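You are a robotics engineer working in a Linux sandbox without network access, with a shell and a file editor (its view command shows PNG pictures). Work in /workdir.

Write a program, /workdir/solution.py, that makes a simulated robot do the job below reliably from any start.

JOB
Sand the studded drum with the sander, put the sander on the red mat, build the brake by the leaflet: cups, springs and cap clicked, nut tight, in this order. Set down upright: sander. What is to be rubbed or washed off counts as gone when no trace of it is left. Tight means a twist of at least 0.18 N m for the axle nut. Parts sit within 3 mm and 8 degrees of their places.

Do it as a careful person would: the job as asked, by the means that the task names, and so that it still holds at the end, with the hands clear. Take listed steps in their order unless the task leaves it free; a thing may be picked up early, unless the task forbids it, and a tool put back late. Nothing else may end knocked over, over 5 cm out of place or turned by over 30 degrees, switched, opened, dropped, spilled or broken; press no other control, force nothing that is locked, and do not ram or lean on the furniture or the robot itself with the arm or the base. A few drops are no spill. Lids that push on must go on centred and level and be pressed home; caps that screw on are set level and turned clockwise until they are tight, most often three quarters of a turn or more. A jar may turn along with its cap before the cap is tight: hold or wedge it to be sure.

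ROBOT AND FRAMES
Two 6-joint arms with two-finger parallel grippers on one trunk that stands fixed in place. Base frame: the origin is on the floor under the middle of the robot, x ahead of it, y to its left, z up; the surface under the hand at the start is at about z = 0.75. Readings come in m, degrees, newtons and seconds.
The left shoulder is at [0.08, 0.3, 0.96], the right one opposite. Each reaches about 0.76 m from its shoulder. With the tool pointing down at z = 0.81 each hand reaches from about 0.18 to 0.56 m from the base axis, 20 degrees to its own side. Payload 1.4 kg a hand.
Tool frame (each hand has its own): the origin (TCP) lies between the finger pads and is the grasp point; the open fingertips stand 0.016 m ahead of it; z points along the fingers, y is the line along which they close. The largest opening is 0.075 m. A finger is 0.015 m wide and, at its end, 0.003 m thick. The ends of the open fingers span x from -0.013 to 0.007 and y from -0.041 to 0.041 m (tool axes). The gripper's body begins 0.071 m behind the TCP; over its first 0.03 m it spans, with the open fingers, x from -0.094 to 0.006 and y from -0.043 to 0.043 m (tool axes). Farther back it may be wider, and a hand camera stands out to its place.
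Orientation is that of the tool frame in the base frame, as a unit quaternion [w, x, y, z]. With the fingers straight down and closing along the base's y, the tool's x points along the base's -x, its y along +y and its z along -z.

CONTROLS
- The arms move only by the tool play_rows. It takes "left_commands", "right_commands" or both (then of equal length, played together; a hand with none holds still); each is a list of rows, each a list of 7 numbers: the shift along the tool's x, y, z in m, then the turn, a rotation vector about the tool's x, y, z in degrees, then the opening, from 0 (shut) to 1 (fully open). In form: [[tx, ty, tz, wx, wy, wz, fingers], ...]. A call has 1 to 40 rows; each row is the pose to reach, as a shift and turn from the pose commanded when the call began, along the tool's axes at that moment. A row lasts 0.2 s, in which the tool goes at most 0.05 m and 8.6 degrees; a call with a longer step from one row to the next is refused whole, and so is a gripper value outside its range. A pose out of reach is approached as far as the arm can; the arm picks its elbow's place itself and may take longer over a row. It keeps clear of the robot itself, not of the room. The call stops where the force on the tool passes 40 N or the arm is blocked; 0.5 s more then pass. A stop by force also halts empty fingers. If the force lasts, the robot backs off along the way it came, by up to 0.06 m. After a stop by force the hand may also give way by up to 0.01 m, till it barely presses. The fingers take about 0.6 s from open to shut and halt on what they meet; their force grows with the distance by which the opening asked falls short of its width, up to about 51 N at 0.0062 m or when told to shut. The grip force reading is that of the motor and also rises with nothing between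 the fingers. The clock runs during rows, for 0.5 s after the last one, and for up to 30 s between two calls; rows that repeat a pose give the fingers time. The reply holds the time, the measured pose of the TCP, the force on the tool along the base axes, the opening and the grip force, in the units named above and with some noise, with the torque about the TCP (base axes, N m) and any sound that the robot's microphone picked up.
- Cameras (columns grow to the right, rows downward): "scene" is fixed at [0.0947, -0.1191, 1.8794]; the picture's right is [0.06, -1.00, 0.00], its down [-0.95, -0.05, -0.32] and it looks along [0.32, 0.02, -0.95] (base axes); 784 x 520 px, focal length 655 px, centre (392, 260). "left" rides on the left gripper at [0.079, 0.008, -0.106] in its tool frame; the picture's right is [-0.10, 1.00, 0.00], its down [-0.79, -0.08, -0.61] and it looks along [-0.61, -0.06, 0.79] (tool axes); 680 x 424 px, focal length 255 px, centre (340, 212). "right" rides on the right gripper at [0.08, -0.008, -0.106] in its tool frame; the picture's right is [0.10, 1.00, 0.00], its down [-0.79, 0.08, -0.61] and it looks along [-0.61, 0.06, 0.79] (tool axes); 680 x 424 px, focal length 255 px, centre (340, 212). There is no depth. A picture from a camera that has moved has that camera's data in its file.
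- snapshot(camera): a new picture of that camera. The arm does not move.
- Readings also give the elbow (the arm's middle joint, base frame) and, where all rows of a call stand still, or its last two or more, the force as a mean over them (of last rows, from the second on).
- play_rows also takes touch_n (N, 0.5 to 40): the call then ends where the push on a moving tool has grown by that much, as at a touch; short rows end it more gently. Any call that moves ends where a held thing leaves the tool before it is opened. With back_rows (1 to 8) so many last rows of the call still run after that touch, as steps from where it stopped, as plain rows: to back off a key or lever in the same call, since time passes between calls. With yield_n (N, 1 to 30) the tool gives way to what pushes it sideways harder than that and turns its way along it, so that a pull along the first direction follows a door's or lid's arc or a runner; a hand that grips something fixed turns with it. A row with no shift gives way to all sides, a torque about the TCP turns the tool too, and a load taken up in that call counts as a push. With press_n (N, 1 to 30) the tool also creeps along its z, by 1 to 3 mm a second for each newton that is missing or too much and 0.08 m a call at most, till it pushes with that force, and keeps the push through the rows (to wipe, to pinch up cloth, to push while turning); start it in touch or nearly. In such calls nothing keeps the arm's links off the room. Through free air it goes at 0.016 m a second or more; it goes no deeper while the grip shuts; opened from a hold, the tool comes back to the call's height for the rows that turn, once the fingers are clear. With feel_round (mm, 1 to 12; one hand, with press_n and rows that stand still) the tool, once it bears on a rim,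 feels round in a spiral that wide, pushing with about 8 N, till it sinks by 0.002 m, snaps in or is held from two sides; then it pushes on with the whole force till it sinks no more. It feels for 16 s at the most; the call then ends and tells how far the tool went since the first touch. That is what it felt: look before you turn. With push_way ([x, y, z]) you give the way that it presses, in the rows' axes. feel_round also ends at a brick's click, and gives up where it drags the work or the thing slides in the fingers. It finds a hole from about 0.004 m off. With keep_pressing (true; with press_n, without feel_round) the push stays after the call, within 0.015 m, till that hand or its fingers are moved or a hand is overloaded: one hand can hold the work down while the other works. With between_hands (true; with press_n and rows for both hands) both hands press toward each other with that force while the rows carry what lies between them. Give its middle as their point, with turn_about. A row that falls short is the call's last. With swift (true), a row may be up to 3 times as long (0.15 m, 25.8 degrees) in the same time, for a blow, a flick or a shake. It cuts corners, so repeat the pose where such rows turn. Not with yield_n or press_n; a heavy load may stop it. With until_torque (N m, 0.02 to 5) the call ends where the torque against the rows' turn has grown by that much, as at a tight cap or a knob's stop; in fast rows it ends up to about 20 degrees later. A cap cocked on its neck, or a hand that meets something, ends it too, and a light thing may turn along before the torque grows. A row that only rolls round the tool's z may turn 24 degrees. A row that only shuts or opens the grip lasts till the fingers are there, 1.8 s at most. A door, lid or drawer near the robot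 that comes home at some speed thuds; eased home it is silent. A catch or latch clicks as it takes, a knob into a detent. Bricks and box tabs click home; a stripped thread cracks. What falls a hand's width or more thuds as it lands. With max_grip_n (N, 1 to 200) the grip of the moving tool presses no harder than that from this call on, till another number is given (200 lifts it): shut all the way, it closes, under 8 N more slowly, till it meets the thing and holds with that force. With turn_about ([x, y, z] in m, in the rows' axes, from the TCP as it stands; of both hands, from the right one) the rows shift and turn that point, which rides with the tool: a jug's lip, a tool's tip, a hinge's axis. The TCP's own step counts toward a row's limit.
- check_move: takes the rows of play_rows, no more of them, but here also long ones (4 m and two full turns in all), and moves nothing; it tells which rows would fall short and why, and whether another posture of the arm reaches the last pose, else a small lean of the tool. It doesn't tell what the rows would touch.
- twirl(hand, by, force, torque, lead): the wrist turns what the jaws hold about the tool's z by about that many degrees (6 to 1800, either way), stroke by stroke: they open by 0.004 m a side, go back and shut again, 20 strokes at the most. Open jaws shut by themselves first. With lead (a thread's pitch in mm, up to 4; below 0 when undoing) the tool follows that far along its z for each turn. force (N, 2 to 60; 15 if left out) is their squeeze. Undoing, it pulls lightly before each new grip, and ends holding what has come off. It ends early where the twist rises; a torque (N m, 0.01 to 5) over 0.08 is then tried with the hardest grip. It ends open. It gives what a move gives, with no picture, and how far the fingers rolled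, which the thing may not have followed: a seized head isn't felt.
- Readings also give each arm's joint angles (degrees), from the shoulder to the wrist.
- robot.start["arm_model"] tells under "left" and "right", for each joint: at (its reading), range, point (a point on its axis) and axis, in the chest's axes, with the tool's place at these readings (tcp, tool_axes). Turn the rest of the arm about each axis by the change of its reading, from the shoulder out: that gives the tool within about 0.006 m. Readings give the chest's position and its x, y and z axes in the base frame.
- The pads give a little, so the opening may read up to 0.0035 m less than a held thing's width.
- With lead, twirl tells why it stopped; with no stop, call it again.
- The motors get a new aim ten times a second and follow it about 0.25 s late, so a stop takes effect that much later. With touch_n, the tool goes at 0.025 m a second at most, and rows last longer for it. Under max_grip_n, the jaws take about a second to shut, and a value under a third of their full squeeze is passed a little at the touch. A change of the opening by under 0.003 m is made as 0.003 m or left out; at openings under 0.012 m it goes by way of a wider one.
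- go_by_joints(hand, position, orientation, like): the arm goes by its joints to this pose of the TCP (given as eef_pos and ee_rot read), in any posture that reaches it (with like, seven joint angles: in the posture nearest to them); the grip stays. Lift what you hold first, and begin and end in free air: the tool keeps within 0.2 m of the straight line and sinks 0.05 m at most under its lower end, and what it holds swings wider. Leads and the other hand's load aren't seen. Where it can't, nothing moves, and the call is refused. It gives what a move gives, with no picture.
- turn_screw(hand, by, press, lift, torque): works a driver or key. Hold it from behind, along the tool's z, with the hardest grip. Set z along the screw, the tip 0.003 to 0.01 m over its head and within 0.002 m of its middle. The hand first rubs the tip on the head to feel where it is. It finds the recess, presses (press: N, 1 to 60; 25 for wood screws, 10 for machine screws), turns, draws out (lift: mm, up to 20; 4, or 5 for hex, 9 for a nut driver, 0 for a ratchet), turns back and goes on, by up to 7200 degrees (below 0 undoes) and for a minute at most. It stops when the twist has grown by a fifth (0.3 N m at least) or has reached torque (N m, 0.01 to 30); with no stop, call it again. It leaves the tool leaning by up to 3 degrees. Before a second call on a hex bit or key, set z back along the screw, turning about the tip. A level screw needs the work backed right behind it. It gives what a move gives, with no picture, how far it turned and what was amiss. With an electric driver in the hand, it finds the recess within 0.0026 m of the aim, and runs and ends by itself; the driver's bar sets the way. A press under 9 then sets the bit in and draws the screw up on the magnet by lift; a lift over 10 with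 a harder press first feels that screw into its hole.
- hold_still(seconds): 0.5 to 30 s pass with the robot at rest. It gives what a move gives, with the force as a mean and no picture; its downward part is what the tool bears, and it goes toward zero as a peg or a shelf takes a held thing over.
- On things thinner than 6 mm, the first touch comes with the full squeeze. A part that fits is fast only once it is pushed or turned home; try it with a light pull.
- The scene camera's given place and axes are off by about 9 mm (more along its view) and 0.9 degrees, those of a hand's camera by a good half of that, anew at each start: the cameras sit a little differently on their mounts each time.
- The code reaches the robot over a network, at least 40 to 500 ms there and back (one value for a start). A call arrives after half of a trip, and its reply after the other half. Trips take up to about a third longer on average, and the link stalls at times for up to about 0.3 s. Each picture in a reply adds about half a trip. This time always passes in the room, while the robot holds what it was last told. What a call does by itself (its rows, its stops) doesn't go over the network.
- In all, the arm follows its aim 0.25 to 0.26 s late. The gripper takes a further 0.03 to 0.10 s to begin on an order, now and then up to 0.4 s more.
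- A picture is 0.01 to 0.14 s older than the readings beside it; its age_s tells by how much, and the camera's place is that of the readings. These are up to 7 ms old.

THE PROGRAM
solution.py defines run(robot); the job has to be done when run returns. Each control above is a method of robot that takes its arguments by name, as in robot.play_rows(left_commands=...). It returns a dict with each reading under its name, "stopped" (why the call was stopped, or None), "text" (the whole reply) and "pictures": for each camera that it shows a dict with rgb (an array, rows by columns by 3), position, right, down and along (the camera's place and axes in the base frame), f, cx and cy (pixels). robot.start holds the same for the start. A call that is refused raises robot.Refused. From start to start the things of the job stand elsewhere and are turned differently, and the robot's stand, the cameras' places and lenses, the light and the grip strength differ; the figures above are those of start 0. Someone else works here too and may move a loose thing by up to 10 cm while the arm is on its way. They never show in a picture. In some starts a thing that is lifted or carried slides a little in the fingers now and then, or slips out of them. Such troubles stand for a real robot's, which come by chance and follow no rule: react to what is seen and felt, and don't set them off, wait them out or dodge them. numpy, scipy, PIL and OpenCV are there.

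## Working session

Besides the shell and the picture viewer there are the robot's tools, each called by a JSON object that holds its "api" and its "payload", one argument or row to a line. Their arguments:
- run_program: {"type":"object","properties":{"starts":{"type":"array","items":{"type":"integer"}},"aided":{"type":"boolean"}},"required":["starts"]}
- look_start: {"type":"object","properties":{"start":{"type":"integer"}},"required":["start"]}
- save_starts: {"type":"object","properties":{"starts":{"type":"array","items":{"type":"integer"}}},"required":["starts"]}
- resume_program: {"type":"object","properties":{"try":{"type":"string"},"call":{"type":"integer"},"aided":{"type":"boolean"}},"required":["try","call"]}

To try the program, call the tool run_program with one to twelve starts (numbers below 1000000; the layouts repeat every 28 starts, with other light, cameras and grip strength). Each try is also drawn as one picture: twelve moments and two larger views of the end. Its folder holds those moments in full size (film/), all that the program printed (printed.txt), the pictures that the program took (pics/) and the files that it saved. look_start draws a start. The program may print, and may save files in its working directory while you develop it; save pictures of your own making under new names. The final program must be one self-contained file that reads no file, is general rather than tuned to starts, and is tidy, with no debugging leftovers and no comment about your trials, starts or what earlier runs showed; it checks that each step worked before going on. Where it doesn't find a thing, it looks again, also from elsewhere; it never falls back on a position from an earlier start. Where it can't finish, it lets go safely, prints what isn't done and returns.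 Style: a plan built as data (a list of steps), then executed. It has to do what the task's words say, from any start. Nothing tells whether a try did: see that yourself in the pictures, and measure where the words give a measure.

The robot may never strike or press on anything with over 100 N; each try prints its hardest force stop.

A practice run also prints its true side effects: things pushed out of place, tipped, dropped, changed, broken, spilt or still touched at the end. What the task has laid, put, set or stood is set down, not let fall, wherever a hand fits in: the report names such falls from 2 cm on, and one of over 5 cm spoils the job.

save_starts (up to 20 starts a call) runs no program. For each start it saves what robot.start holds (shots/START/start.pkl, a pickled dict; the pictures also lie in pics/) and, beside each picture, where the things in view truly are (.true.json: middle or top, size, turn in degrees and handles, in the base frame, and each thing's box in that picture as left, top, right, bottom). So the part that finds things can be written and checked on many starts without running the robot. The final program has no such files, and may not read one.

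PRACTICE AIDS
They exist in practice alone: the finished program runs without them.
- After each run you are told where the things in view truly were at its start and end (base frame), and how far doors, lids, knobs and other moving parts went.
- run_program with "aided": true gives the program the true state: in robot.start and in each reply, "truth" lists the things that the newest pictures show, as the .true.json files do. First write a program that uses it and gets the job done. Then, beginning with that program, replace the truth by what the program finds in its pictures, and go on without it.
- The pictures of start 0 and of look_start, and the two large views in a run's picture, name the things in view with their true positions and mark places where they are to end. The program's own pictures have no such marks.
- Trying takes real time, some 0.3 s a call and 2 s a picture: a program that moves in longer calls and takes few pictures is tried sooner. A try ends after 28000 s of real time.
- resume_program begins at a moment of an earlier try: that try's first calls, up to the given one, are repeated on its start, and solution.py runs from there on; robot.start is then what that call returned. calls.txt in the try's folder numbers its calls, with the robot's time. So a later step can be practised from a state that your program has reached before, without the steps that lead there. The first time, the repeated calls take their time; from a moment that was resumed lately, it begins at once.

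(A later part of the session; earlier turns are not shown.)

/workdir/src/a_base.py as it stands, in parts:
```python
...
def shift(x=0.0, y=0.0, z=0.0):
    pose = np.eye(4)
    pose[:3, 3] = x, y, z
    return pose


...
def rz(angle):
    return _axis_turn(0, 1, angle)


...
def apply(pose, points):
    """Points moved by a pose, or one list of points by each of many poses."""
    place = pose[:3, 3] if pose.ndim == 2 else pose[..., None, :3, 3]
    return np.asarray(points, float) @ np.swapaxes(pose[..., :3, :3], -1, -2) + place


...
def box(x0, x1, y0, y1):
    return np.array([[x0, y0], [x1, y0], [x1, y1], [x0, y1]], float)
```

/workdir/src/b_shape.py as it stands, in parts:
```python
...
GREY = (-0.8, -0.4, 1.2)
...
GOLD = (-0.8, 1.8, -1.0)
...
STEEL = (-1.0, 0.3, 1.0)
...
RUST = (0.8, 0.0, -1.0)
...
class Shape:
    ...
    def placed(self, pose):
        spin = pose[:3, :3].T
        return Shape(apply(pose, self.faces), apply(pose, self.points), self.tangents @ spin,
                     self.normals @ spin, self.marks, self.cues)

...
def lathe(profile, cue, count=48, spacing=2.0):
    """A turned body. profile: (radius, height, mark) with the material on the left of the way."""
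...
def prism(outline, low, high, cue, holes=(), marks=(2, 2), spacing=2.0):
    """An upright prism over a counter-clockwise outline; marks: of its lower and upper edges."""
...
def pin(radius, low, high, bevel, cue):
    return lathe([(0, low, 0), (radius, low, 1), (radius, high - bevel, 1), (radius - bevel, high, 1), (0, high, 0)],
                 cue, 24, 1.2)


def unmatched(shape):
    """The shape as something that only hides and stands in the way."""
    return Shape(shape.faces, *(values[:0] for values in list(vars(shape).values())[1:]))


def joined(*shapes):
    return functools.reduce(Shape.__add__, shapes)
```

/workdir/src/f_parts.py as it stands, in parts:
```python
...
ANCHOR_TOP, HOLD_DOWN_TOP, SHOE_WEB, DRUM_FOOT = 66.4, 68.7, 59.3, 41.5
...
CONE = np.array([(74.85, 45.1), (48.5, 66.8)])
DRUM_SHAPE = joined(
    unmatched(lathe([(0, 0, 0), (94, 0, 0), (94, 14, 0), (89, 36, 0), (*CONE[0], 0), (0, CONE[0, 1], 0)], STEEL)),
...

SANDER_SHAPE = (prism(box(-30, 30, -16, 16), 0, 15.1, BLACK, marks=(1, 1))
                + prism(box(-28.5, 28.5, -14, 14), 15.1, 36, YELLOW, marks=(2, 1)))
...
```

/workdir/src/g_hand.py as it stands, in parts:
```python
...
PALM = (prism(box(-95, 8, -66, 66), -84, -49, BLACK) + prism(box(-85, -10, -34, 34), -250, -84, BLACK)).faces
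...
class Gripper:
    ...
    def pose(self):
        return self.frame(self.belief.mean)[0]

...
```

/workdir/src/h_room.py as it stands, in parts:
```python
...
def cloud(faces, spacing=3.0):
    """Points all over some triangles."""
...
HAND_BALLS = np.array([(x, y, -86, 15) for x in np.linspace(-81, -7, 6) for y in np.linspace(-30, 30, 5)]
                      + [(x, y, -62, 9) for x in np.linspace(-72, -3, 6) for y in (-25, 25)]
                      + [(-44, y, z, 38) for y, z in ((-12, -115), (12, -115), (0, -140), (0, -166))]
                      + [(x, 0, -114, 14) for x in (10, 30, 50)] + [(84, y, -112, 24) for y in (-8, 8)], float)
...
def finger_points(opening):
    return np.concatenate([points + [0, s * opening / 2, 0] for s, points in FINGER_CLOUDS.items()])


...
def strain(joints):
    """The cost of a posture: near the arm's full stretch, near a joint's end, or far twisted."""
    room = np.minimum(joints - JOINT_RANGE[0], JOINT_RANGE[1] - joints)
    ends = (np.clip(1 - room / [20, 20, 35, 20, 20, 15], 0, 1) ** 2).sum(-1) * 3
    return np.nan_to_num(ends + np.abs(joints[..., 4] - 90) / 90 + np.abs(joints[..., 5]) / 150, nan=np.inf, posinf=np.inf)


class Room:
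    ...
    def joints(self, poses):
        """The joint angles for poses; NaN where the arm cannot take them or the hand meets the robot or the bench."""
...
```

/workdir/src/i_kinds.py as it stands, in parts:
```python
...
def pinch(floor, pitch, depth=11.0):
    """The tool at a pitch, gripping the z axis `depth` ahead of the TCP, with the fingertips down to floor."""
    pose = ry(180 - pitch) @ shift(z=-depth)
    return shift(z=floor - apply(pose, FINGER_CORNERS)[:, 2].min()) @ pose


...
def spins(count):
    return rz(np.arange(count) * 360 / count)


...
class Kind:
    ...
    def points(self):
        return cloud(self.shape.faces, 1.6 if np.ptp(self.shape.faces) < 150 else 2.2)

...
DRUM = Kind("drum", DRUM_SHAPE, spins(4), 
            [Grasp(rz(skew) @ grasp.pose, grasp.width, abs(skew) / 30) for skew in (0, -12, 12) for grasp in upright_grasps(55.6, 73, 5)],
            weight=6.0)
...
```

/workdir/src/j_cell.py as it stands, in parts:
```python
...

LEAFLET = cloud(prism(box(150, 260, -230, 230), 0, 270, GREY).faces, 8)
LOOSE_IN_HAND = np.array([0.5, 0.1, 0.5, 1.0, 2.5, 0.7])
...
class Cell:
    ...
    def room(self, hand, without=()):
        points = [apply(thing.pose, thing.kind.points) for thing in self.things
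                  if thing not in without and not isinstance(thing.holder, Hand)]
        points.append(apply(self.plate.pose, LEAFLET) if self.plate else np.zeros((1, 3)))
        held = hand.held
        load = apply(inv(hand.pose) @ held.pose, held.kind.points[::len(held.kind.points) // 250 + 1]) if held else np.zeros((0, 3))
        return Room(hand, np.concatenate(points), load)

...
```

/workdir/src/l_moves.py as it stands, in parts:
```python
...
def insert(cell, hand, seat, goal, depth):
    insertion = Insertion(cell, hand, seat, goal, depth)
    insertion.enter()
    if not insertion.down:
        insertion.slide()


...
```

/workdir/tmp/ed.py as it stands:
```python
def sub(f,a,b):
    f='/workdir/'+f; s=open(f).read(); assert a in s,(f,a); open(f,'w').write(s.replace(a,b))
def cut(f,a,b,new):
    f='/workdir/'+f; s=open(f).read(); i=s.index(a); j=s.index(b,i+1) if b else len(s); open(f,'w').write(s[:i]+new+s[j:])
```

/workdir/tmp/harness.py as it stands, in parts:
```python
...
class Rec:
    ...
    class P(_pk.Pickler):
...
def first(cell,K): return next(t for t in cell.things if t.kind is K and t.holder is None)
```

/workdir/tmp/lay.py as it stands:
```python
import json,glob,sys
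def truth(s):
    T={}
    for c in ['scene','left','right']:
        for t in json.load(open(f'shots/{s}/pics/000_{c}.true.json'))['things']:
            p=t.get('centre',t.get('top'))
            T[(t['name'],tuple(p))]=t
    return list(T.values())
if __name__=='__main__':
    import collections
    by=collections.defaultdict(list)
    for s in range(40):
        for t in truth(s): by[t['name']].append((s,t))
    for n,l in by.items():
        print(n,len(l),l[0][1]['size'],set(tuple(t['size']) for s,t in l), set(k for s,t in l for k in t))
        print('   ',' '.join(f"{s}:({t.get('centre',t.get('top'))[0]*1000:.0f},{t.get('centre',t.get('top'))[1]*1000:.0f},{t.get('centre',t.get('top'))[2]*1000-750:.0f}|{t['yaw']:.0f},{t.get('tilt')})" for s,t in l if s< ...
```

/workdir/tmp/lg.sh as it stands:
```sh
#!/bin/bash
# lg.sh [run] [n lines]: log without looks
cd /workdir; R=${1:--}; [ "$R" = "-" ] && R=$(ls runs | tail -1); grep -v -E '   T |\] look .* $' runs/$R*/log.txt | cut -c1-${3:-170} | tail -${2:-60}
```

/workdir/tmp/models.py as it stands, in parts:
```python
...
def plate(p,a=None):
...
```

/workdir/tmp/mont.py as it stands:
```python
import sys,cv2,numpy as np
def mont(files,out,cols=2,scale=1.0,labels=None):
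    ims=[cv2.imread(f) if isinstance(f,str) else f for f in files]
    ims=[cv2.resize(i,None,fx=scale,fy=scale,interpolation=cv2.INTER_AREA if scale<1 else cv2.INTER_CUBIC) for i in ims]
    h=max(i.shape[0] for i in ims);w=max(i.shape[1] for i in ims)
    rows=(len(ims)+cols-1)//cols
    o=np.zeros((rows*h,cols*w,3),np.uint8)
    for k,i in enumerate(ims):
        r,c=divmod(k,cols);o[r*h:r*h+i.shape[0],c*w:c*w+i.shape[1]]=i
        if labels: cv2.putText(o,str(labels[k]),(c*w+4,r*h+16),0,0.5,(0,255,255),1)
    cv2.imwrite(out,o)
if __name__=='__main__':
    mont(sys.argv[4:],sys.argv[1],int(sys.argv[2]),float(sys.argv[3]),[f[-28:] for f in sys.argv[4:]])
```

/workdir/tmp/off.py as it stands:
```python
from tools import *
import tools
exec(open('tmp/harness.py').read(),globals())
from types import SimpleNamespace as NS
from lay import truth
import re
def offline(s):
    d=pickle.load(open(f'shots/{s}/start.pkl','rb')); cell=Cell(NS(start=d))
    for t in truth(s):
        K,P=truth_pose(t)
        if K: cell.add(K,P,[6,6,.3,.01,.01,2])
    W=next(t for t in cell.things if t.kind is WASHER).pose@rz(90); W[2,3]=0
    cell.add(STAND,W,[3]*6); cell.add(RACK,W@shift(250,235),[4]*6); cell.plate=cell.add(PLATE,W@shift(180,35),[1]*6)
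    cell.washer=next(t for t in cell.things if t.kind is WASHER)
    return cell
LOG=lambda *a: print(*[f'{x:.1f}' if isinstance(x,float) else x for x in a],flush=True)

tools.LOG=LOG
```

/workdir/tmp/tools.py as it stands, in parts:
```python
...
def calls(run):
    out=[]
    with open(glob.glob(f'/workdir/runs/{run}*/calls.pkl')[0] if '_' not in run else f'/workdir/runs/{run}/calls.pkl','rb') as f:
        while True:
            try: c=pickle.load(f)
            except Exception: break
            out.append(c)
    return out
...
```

View /workdir/tmp/m1.png

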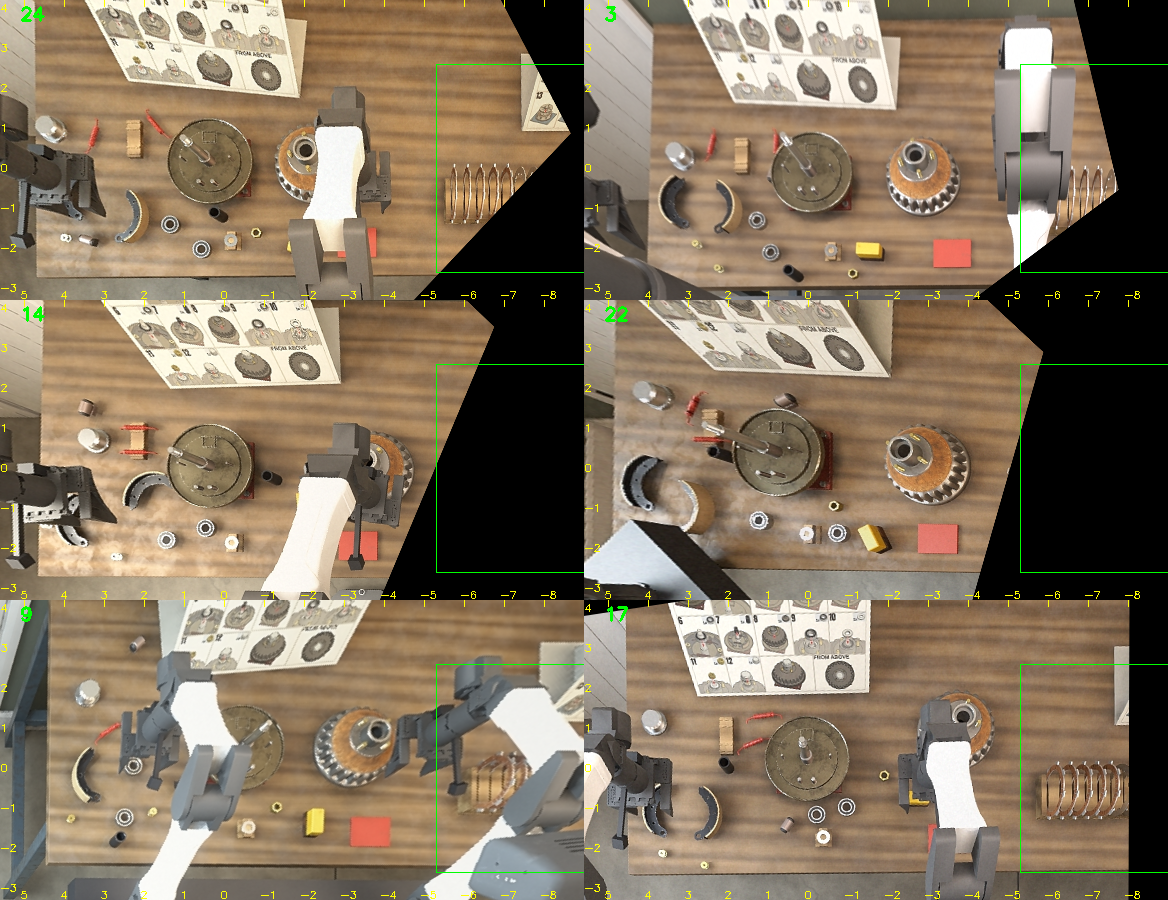

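```bash
cd /workdir && cat tmp/ed.py; tmp/e <<'E'
cut('src/f_parts.py','DRUM_SHAPE = joined(','SANDER_SHAPE =','''STUD, STUD_WIDTH, STUD_ANGLES = 38.05, 9.2, (45, 135, 225, 315)
DRUM_SHAPE = joined(
    unmatched(lathe([(0, 0, 0), (94, 0, 0), (94, 12, 0), (89, 44, 0), (*CONE[0], 0), (*CONE[1], 0), (0, 60, 0)], STEEL)),
    lathe([(*CONE[1], 0), (47.5, 66, 0), (27.8, 66, 0), (27.8, 95, 1), (26.8, 96, 2), (21.15, 96, 2), (21.15, 85.1, 0),
           (14.7, 85.1, 2), (14.7, 60, 0), (0, 60, 0)], STEEL),
    *(pin(STUD_WIDTH / 2, 66, 87.4, 0.3, GOLD).placed(rz(angle) @ shift(STUD)) for angle in STUD_ANGLES))
RUST_SHAPE = lathe([(CONE[0, 0] + 0.5, CONE[0, 1], 0), (*CONE[0], 2), (*CONE[1], 2), (CONE[1, 0] - 0.5, CONE[1, 1], 0)], RUST, 96, 3)

''')
sub('src/j_cell.py','''LEAFLET = cloud(prism(box(150, 260, -230, 230), 0, 270, GREY).faces, 8)''','''LEAFLET = np.concatenate([cloud(prism(box(*plan), 0, height, GREY).faces, 8) for plan, height in
                          (((150, 260, -230, 230), 270), ((-150, 40, -900, -540), 145), ((80, 260, -1000, -725), 280))])''')
E
cat > tmp/two.py <<'E'
import sys; sys.path.insert(0,"/workdir/tmp")
from off import *
tree=cKDTree(DRUM.points[np.linalg.norm(DRUM.points[:,:2]-apply(rz(45),[STUD,0,0])[:2],axis=1)>5.5])
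def stud(d,p,depth=11,floor=68.5,roll=0): return rz(45)@shift(STUD)@rz(180+d)@pinch(floor,p,depth)
if __name__=='__main__':
  for depth in (11,13):
   print('depth',depth)
   for p in (28,35,42,48,54,61,66,72):
    print(p,*[f"{d}:{tree.query(apply(stud(d,p,depth),finger_points(17)))[0].min():.1f}/{(tree.query(apply(stud(d,p,depth),HAND_BALLS[:,:3]))[0]-HAND_BALLS[:,3]).min():.0f}" for d in (0,15,25,35,45,55,70,90)], 'gripz %.1f'%apply(stud(0,p,depth),[0,0,depth])[2], 'over %.0f'%(apply(rz(-45)@stud(0,p,depth),HAND_BALLS[:,:3])[:,0]-HAND_BALLS[:,3]).min(), '%.0f'%apply(rz(-45)@stud(0,p,depth),PALM.reshape(-1,3))[:,0].min())
E
python tmp/two.py
```

```text
def sub(f,a,b):
    f='/workdir/'+f; s=open(f).read(); assert a in s,(f,a); open(f,'w').write(s.replace(a,b))
def cut(f,a,b,new):
    f='/workdir/'+f; s=open(f).read(); i=s.index(a); j=s.index(b,i+1) if b else len(s); open(f,'w').write(s[:i]+new+s[j:])
depth 11
28 0:0.1/54 15:0.3/52 25:0.1/50 35:0.4/48 45:0.3/47 55:0.2/44 70:0.1/41 90:0.1/37 gripz 75.8 over -3 -18
35 0:1.6/57 15:0.3/54 25:0.3/52 35:0.4/50 45:0.1/48 55:0.3/45 70:0.2/40 90:0.2/35 gripz 75.8 over 12 -5
42 0:2.5/60 15:0.9/57 25:0.1/55 35:0.3/52 45:0.3/49 55:0.2/46 70:0.3/40 90:0.3/33 gripz 75.9 over 24 8
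48 0:2.5/62 15:1.0/59 25:0.2/57 35:0.6/54 45:0.1/51 55:0.3/47 70:0.1/41 90:0.4/32 gripz 75.9 over 35 19
54 0:2.6/64 15:1.6/61 25:0.2/59 35:0.3/56 45:0.4/52 55:0.3/49 70:0.3/42 90:0.1/30 gripz 75.9 over 46 31
61 0:2.5/62 15:1.8/60 25:0.3/58 35:0.4/56 45:0.3/53 55:0.4/50 70:0.2/41 90:0.3/26 gripz 75.7 over 58 44
66 0:2.5/57 15:2.0/57 25:0.4/56 35:0.4/54 45:0.1/51 55:0.3/48 70:0.2/40 90:0.2/24 gripz 75.6 over 66 54
72 0:2.6/51 15:2.3/51 25:0.3/50 35:0.6/49 45:0.3/47 55:0.0/44 70:0.1/39 90:0.4/23 gripz 75.3 over 76 66
depth 13
28 0:0.5/55 15:0.1/52 25:0.3/51 35:0.1/49 45:0.2/47 55:0.2/45 70:0.3/41 90:0.4/38 gripz 74.0 over -2 -17
35 0:2.6/58 15:0.2/55 25:0.3/53 35:0.6/51 45:0.2/48 55:0.3/46 70:0.1/41 90:0.3/35 gripz 74.2 over 13 -4
42 0:2.5/61 15:2.1/58 25:0.4/56 35:0.3/53 45:0.2/50 55:0.2/47 70:0.2/41 90:0.4/34 gripz 74.4 over 26 9
48 0:2.7/63 15:2.5/60 25:0.6/58 35:0.3/55 45:0.1/52 55:0.3/48 70:0.3/42 90:0.3/33 gripz 74.6 over 37 21
54 0:2.5/66 15:2.5/63 25:1.1/60 35:0.1/57 45:0.6/54 55:0.3/50 70:0.3/43 90:0.3/30 gripz 74.7 over 47 32
61 0:2.5/63 15:2.5/62 25:1.5/59 35:0.6/57 45:0.3/54 55:0.2/51 70:0.3/42 90:0.4/27 gripz 74.8 over 60 46
66 0:2.5/58 15:2.6/57 25:1.9/56 35:0.8/55 45:0.3/52 55:0.3/49 70:0.2/42 90:0.2/26 gripz 74.7 over 68 56
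72 0:2.5/52 15:2.5/51 25:2.2/50 35:1.1/49 45:0.4/48 55:0.2/45 70:0.3/40 90:0.3/24 gripz 74.7 over 78 68
```

```bash
cd /workdir && cat > tmp/two2.py <<'E'
import sys; sys.path.insert(0,"/workdir/tmp")
from two import *
GS=[(d,p) for d in (0,-12,12,-24,24) for p in (42,48,54,61,66)]
GP=np.array([stud(d,p,12) for d,p in GS])
for s in range(28):
    cell=offline(s); D=first(cell,DRUM); P=cell.plate.pose; R=[cell.room(h) for h in cell.hands]
    def cost(poses):  # (...,4,4)-> (2,...,G)
        return np.array([strain(R[k].joints(poses[...,None,:,:]@rz(180*k)@GP)) for k in (0,1)])
    phi=np.arange(-45,136,7.5)
    seat=np.maximum(cost(shift(*P[:2,3],DRUM_FOOT)@rz(phi)),cost(shift(*P[:2,3],172)@rz(phi)))  # 2,phi,G
    tot=seat.min(2).sum(0); k=tot.argmin()
    src=D.pose@spins(4); c=np.maximum(cost(src),cost(shift(z=172)@src))  # 2,4,G
    t2=np.maximum(c[:,:,None],seat[:,None]).min(3).sum(0)
    o=f"{s:2d} plate {P[:2,3].round()} drum {D.pose[:2,3].round()} seat {tot[k]:.1f} phi {phi[k]+45:.0f} {GS[seat[0,k].argmin()]} {GS[seat[1,k].argmin()]} direct {t2.min():.1f}"
    for off in ((-120,-175),(-60,-200),(0,-205)):
        src=P@shift(*off)@rz(np.arange(0,360,10)); c=np.maximum(cost(src),cost(shift(z=172)@src)); t3=np.maximum(c[:,:,None],seat[:,None]).min(3).sum(0).min(1).reshape(4,9).min(0)
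        o+=f" | {t3.min():.1f} n{(t3<np.inf).sum()}"
    print(o)
E
python tmp/two2.py
```

```text
 0 plate [545.  20.] drum [ 523. -371.] seat 1.2 phi 98 (24, 42) (-24, 54) direct inf | 1.2 n7 | 1.3 n5 | 1.5 n2
 1 plate [545.  70.] drum [ 565. -189.] seat 1.2 phi 98 (24, 42) (-24, 61) direct inf | 1.3 n7 | 1.3 n5 | 1.4 n4
 2 plate [445. 120.] drum [ 456. -133.] seat 1.0 phi 82 (24, 42) (-24, 42) direct 1.2 | 1.2 n9 | 1.0 n9 | 1.0 n7
 3 plate [495. 220.] drum [500. -48.] seat 1.2 phi 98 (24, 42) (-24, 66) direct 1.6 | 1.3 n9 | 1.2 n8 | 1.3 n6
 4 plate [595. 120.] drum [ 544. -273.] seat 1.5 phi 82 (24, 66) (-24, 66) direct inf | 1.5 n7 | 1.5 n5 | 1.6 n2
 5 plate [545.  20.] drum [ 573. -327.] seat 1.2 phi 98 (24, 42) (-24, 54) direct inf | 1.2 n7 | 1.3 n5 | 1.5 n2
 6 plate [495. 120.] drum [ 525. -188.] seat 1.1 phi 82 (24, 42) (-24, 48) direct inf | 1.2 n9 | 1.1 n7 | 1.2 n6
 7 plate [545.  70.] drum [ 547. -283.] seat 1.2 phi 98 (24, 42) (-24, 61) direct inf | 1.3 n7 | 1.3 n5 | 1.4 n4
 8 plate [495.  20.] drum [ 518. -310.] seat 1.0 phi 82 (24, 42) (-24, 42) direct inf | 1.2 n8 | 1.1 n6 | 1.2 n5
 9 plate [495.  20.] drum [ 511. -270.] seat 1.0 phi 82 (24, 42) (-24, 42) direct inf | 1.2 n8 | 1.1 n6 | 1.2 n5
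10 plate [495.  70.] drum [ 531. -201.] seat 1.0 phi 82 (24, 42) (-24, 42) direct inf | 1.2 n9 | 1.1 n7 | 1.2 n5
11 plate [495.  20.] drum [ 463. -282.] seat 1.0 phi 82 (24, 42) (-24, 42) direct inf | 1.2 n8 | 1.1 n6 | 1.2 n5
12 plate [495.  70.] drum [ 506. -179.] seat 1.0 phi 82 (24, 42) (-24, 42) direct inf | 1.2 n9 | 1.1 n7 | 1.2 n5
13 plate [445. 120.] drum [ 444. -170.] seat 1.0 phi 82 (24, 42) (-24, 42) direct 1.4 | 1.2 n9 | 1.0 n9 | 1.0 n7
14 plate [545. 120.] drum [ 547. -264.] seat 1.2 phi 90 (24, 42) (-24, 61) direct inf | 1.3 n8 | 1.3 n7 | 1.4 n4
15 plate [495. 120.] drum [ 502. -172.] seat 1.1 phi 82 (24, 42) (-24, 48) direct inf | 1.2 n9 | 1.1 n7 | 1.2 n6
16 plate [545.  70.] drum [ 518. -207.] seat 1.2 phi 98 (24, 42) (-24, 61) direct inf | 1.3 n7 | 1.3 n5 | 1.4 n4
17 plate [545. -30.] drum [ 620. -390.] seat 1.2 phi 90 (24, 54) (-24, 48) direct inf | 1.3 n6 | 1.4 n3 | 2.5 n1
18 plate [495. 170.] drum [ 483. -121.] seat 1.1 phi 90 (24, 42) (-24, 61) direct inf | 1.2 n9 | 1.2 n8 | 1.2 n6
19 plate [545.  70.] drum [ 537. -225.] seat 1.2 phi 98 (24, 42) (-24, 61) direct inf | 1.3 n7 | 1.3 n5 | 1.4 n4
20 plate [495. -80.] drum [ 481. -335.] seat 1.0 phi 98 (24, 42) (-24, 42) direct inf | 1.2 n5 | 1.3 n3 | inf n0
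21 plate [545. 120.] drum [ 556. -184.] seat 1.2 phi 90 (24, 42) (-24, 61) direct inf | 1.3 n8 | 1.3 n7 | 1.4 n4
22 plate [442. 399.] drum [663. 164.] seat inf phi 0 (0, 42) (0, 42) direct inf | inf n0 | inf n0 | inf n0
23 plate [495. 120.] drum [ 497. -168.] seat 1.1 phi 82 (24, 42) (-24, 48) direct 3.3 | 1.2 n9 | 1.1 n7 | 1.2 n6
24 plate [545.  70.] drum [ 550. -166.] seat 1.2 phi 98 (24, 42) (-24, 61) direct 1.6 | 1.3 n7 | 1.3 n5 | 1.4 n4
25 plate [545. 170.] drum [ 517. -157.] seat 1.3 phi 90 (24, 48) (-24, 66) direct inf | 1.3 n8 | 1.3 n7 | 1.4 n4
26 plate [545.  20.] drum [ 566. -295.] seat 1.2 phi 98 (24, 42) (-24, 54) direct inf | 1.2 n7 | 1.3 n5 | 1.5 n2
27 plate [595. 120.] drum [ 579. -204.] seat 1.5 phi 82 (24, 66) (-24, 66) direct 3.4 | 1.5 n7 | 1.5 n5 | 1.6 n2
```

```bash
cd /workdir && tail -9 runs/042_start24/calls.txt; for r in 035 036 037 038; do echo $r; grep -c go_by runs/${r}*/calls.txt; tail -12 runs/${r}*/calls.txt | tr '\n' ';'; echo; tmp/lg.sh $r 8 150; done; python - <<'E'
import sys; sys.path.insert(0,'/workdir/tmp')
from tools import *
C=calls('042'); print(C[-1][2]['text'])
E
```

```text
106 324.8 s play_rows
107 326.3 s play_rows
108 327.0 s go_by_joints
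109 327.8 s go_by_joints
110 328.6 s go_by_joints
111 329.4 s go_by_joints
112 330.1 s go_by_joints
113 330.9 s go_by_joints
114 331.7 s go_by_joints
035
16
470 658.1 s go_by_joints;471 658.9 s go_by_joints;472 659.7 s go_by_joints;473 660.5 s go_by_joints;474 661.3 s go_by_joints;475 662.0 s go_by_joints;476 662.8 s go_by_joints;477 663.6 s go_by_joints;478 667.2 s hold_still;479 667.2 s snapshot;480 670.8 s play_rows;481 671.5 s play_rows;
[7] 11  [  0.7  -2.  -11.4] [-0.  -0.1  0.1] [  0.   -4.8  -3.2 -11.3   0.    0.1] [ 540.5 -160.3   86.1] 128.7 661.3 T[546, -163, 48]/51/0
[8] 12  [ -2.1   1.5 -11.2] [-0.  -0.   0.1] [ -0.1  -5.3  -3.4 -12.4  -0.1   0.1] [ 540.5 -160.1   85.5] 141.1 662.0 T[546, -163, 48]/51/0
[9] 13  [  2.3  -3.7 -13.4] [ 0.1 -0.1  0.3] [  0.1  -5.7  -3.8 -13.4   0.    0.1] [ 540.6 -160.    85.7] 152.6 662.8 T[546, -163, 48]/51/0
[10] 14  [  1.4  -0.7 -13.7] [0.1 0.1 0.1] [ -0.   -6.1  -4.  -14.5  -0.1   0. ] [ 540.4 -160.1   85.4] 164.7 663.6 T[546, -163, 48]/51/0
[11] None [0.1, -0.15, -13.08] [ 540.4 -160.1   85.3]
[12] [ 542.9 -162.4   -0.8   -0.4   -0.4  -38.9]
[13] 14 stopped in row 10 (left hand): the arm was blocked; the comm [-0.3 -1.2 -5.9] [ 0.1 -0.1  0. ] [0. 0. 0. 0. 0. 0.] [ 538.7 -158.1   80.3] 0.0 
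[14] 14  [ 2.6  0.3 -1.5] [ 0.1  0.3 -0.2] [ 0.8 -0.1  0.1 -0.1  0.1  0. ] [ 538.1 -158.9   80. ] 8.9 671.5 T[546, -163, 48]/51/0
036
18
470 658.4 s go_by_joints;471 659.1 s go_by_joints;472 659.9 s go_by_joints;473 660.8 s go_by_joints;474 661.6 s go_by_joints;475 662.4 s go_by_joints;476 663.1 s go_by_joints;477 663.9 s go_by_joints;478 664.7 s go_by_joints;479 665.9 s go_by_joints;480 669.4 s hold_still;481 669.5 s snapshot;
[7] 17  [ -0.6   0.8 -16.9] [ 0.  -0.2  0.1] [  0.1  -7.4  -5.  -17.5  -0.1   0.1] [ 540.5 -159.7   85.5] 200.2 661.6 T[546, -163, 48]/51/0
[8] 18  [ -1.    2.3 -17.4] [-0.1 -0.   0. ] [ -0.   -7.8  -5.2 -18.5  -0.1   0.1] [ 540.4 -160.1   85.4] 212.1 662.4 T[546, -163, 48]/51/0
[9] 19  [ -0.9   0.  -18.3] [-0.  0.  0.] [ -0.   -8.3  -5.6 -19.5   0.    0. ] [ 540.1 -160.1   85.2] 224.1 663.1 T[546, -163, 48]/51/0
[10] 20  [ -0.7   0.6 -19.2] [-0.1  0.  -0. ] [ -0.   -8.7  -5.9 -20.5  -0.    0.1] [ 540.1 -160.    85.1] 236.1 663.9 T[546, -163, 48]/51/0
[11] 22  [ -2.3   4.  -20.2] [ 0.   0.2 -0. ] [ -0.2  -9.6  -6.4 -22.6  -0.2   0.1] [ 539.9 -159.9   84.7] 260.1 664.7 T[546, -163, 48]/51/0
[12] 24 stopped (left hand): the arm was blocked; the commanded pose [-7.4  7.3 -1.5] [-0.3 -0.1 -0. ] [  0.  -10.   -7.9 -27.6  -0.    0.2] [ 531.9 -
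[13] None [-3.24, 3.25, 0.96] [ 531.7 -151.8   74.4]
[14] [ 533.2 -152.5  -11.8    0.5    0.9  -38.9]
037
31
481 666.7 s go_by_joints;482 667.5 s go_by_joints;483 668.4 s go_by_joints;484 669.2 s go_by_joints;485 669.9 s go_by_joints;486 670.7 s go_by_joints;487 671.5 s go_by_joints;488 672.3 s go_by_joints;489 673.2 s go_by_joints;490 674.0 s go_by_joints;491 674.8 s go_by_joints;492 675.7 s go_by_joints;
[16] 14 0  [ -5.4   5.8 -11.5] [  0.1  -6.1  -4.1 -14.3   0.    0.1] -0.0 T[544, -162, 48]/51/0
[17] 14 2  [ -5.2   1.7 -13.8] [ -0.6  -6.1  -4.  -14.3   1.8  -0.7] 2.1 T[544, -162, 48]/51/0
[18] 14 4  [ -4.8  -0.6 -12.1] [ -1.4  -6.1  -4.  -14.5   4.   -1.5] 2.5 T[544, -162, 48]/51/0
[19] 14 6  [ -0.8  -4.3 -13.2] [ -2.3  -6.   -4.2 -14.3   5.7  -2.3] 3.7 T[545, -161, 48]/51/0
[20] 14 8  [ -5.5  -2.1 -10.7] [ -2.5  -6.1  -4.1 -14.3   7.1  -2.9] 13.4 T[552, -153, 48]/52/0
[22] 20 0  [ -0.6   0.3 -19.8] [  0.   -8.6  -6.  -20.2   0.3   0. ] -0.0 T[555, -150, 48]/52/0
[23] 20 2  [ -0.4   3.4 -17.4] [  0.7  -8.8  -6.  -20.2  -1.5   0.8] -0.9 T[554, -151, 48]/52/0
[24] 20 4  [ -2.5   4.6 -18.3] [  1.2  -8.7  -6.  -20.1  -2.9   1.6] -6.8 T[550, -155, 48]/51/0
038
2
10 22.1 s play_rows;11 22.1 s snapshot;12 24.5 s play_rows;13 24.5 s snapshot;14 31.5 s play_rows;15 39.4 s play_rows;16 39.5 s snapshot;17 43.0 s play_rows;18 43.0 s snapshot;19 45.5 s play_rows;20 45.5 s snapshot;21 53.9 s play_rows;
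                                               ~~~~~~~~~~~^^^^^
  File "solution.py", line 1180, in travel
    self.move(hand, goal, jaws)
    ~~~~~~~~~^^^^^^^^^^^^^^^^^^
  File "solution.py", line 1186, in move
    raise Failed(f"no free way for the {hand.side} hand")
<run_path>.Failed: no free way for the right hand

clock: 331.7
left_eef_pos: [0.2652, 0.5761, 0.9679]
left_ee_rot: [0.225, -0.449, 0.86, 0.088]
left_ft_force: [-0.1, 1.5, 0.7]
left_wrist_torque: [-0.04, 0.03, -0.01]
left_opening: 0.075
left_grip_force: 0.1
left_joint angles: [-54.9, -0.1, 0.0, 109.2, 43.1, 87.2, 1.0]
left_elbow: [0.071, 0.3158, 1.2238]
right_eef_pos: [0.5575, -0.1863, 0.8441]
right_ee_rot: [0.246, -0.398, 0.878, 0.103]
right_ft_force: [1.2, 8.5, -0.2]
right_wrist_torque: [0.75, 0.65, 0.24]
right_opening: 0.0538
right_grip_force: 59.3
right_joint angles: [9.7, 42.7, 0.0, 78.9, 33.0, 71.8, -34.9]
right_elbow: [0.2562, -0.2658, 1.1539]
chest position: [-0.0001, 0.0001, 0.9599]
chest axes: [[1.0, 0.0, 0.0], [0.0, 1.0, -0.0002], [0.0, 0.0002, 1.0]]
```

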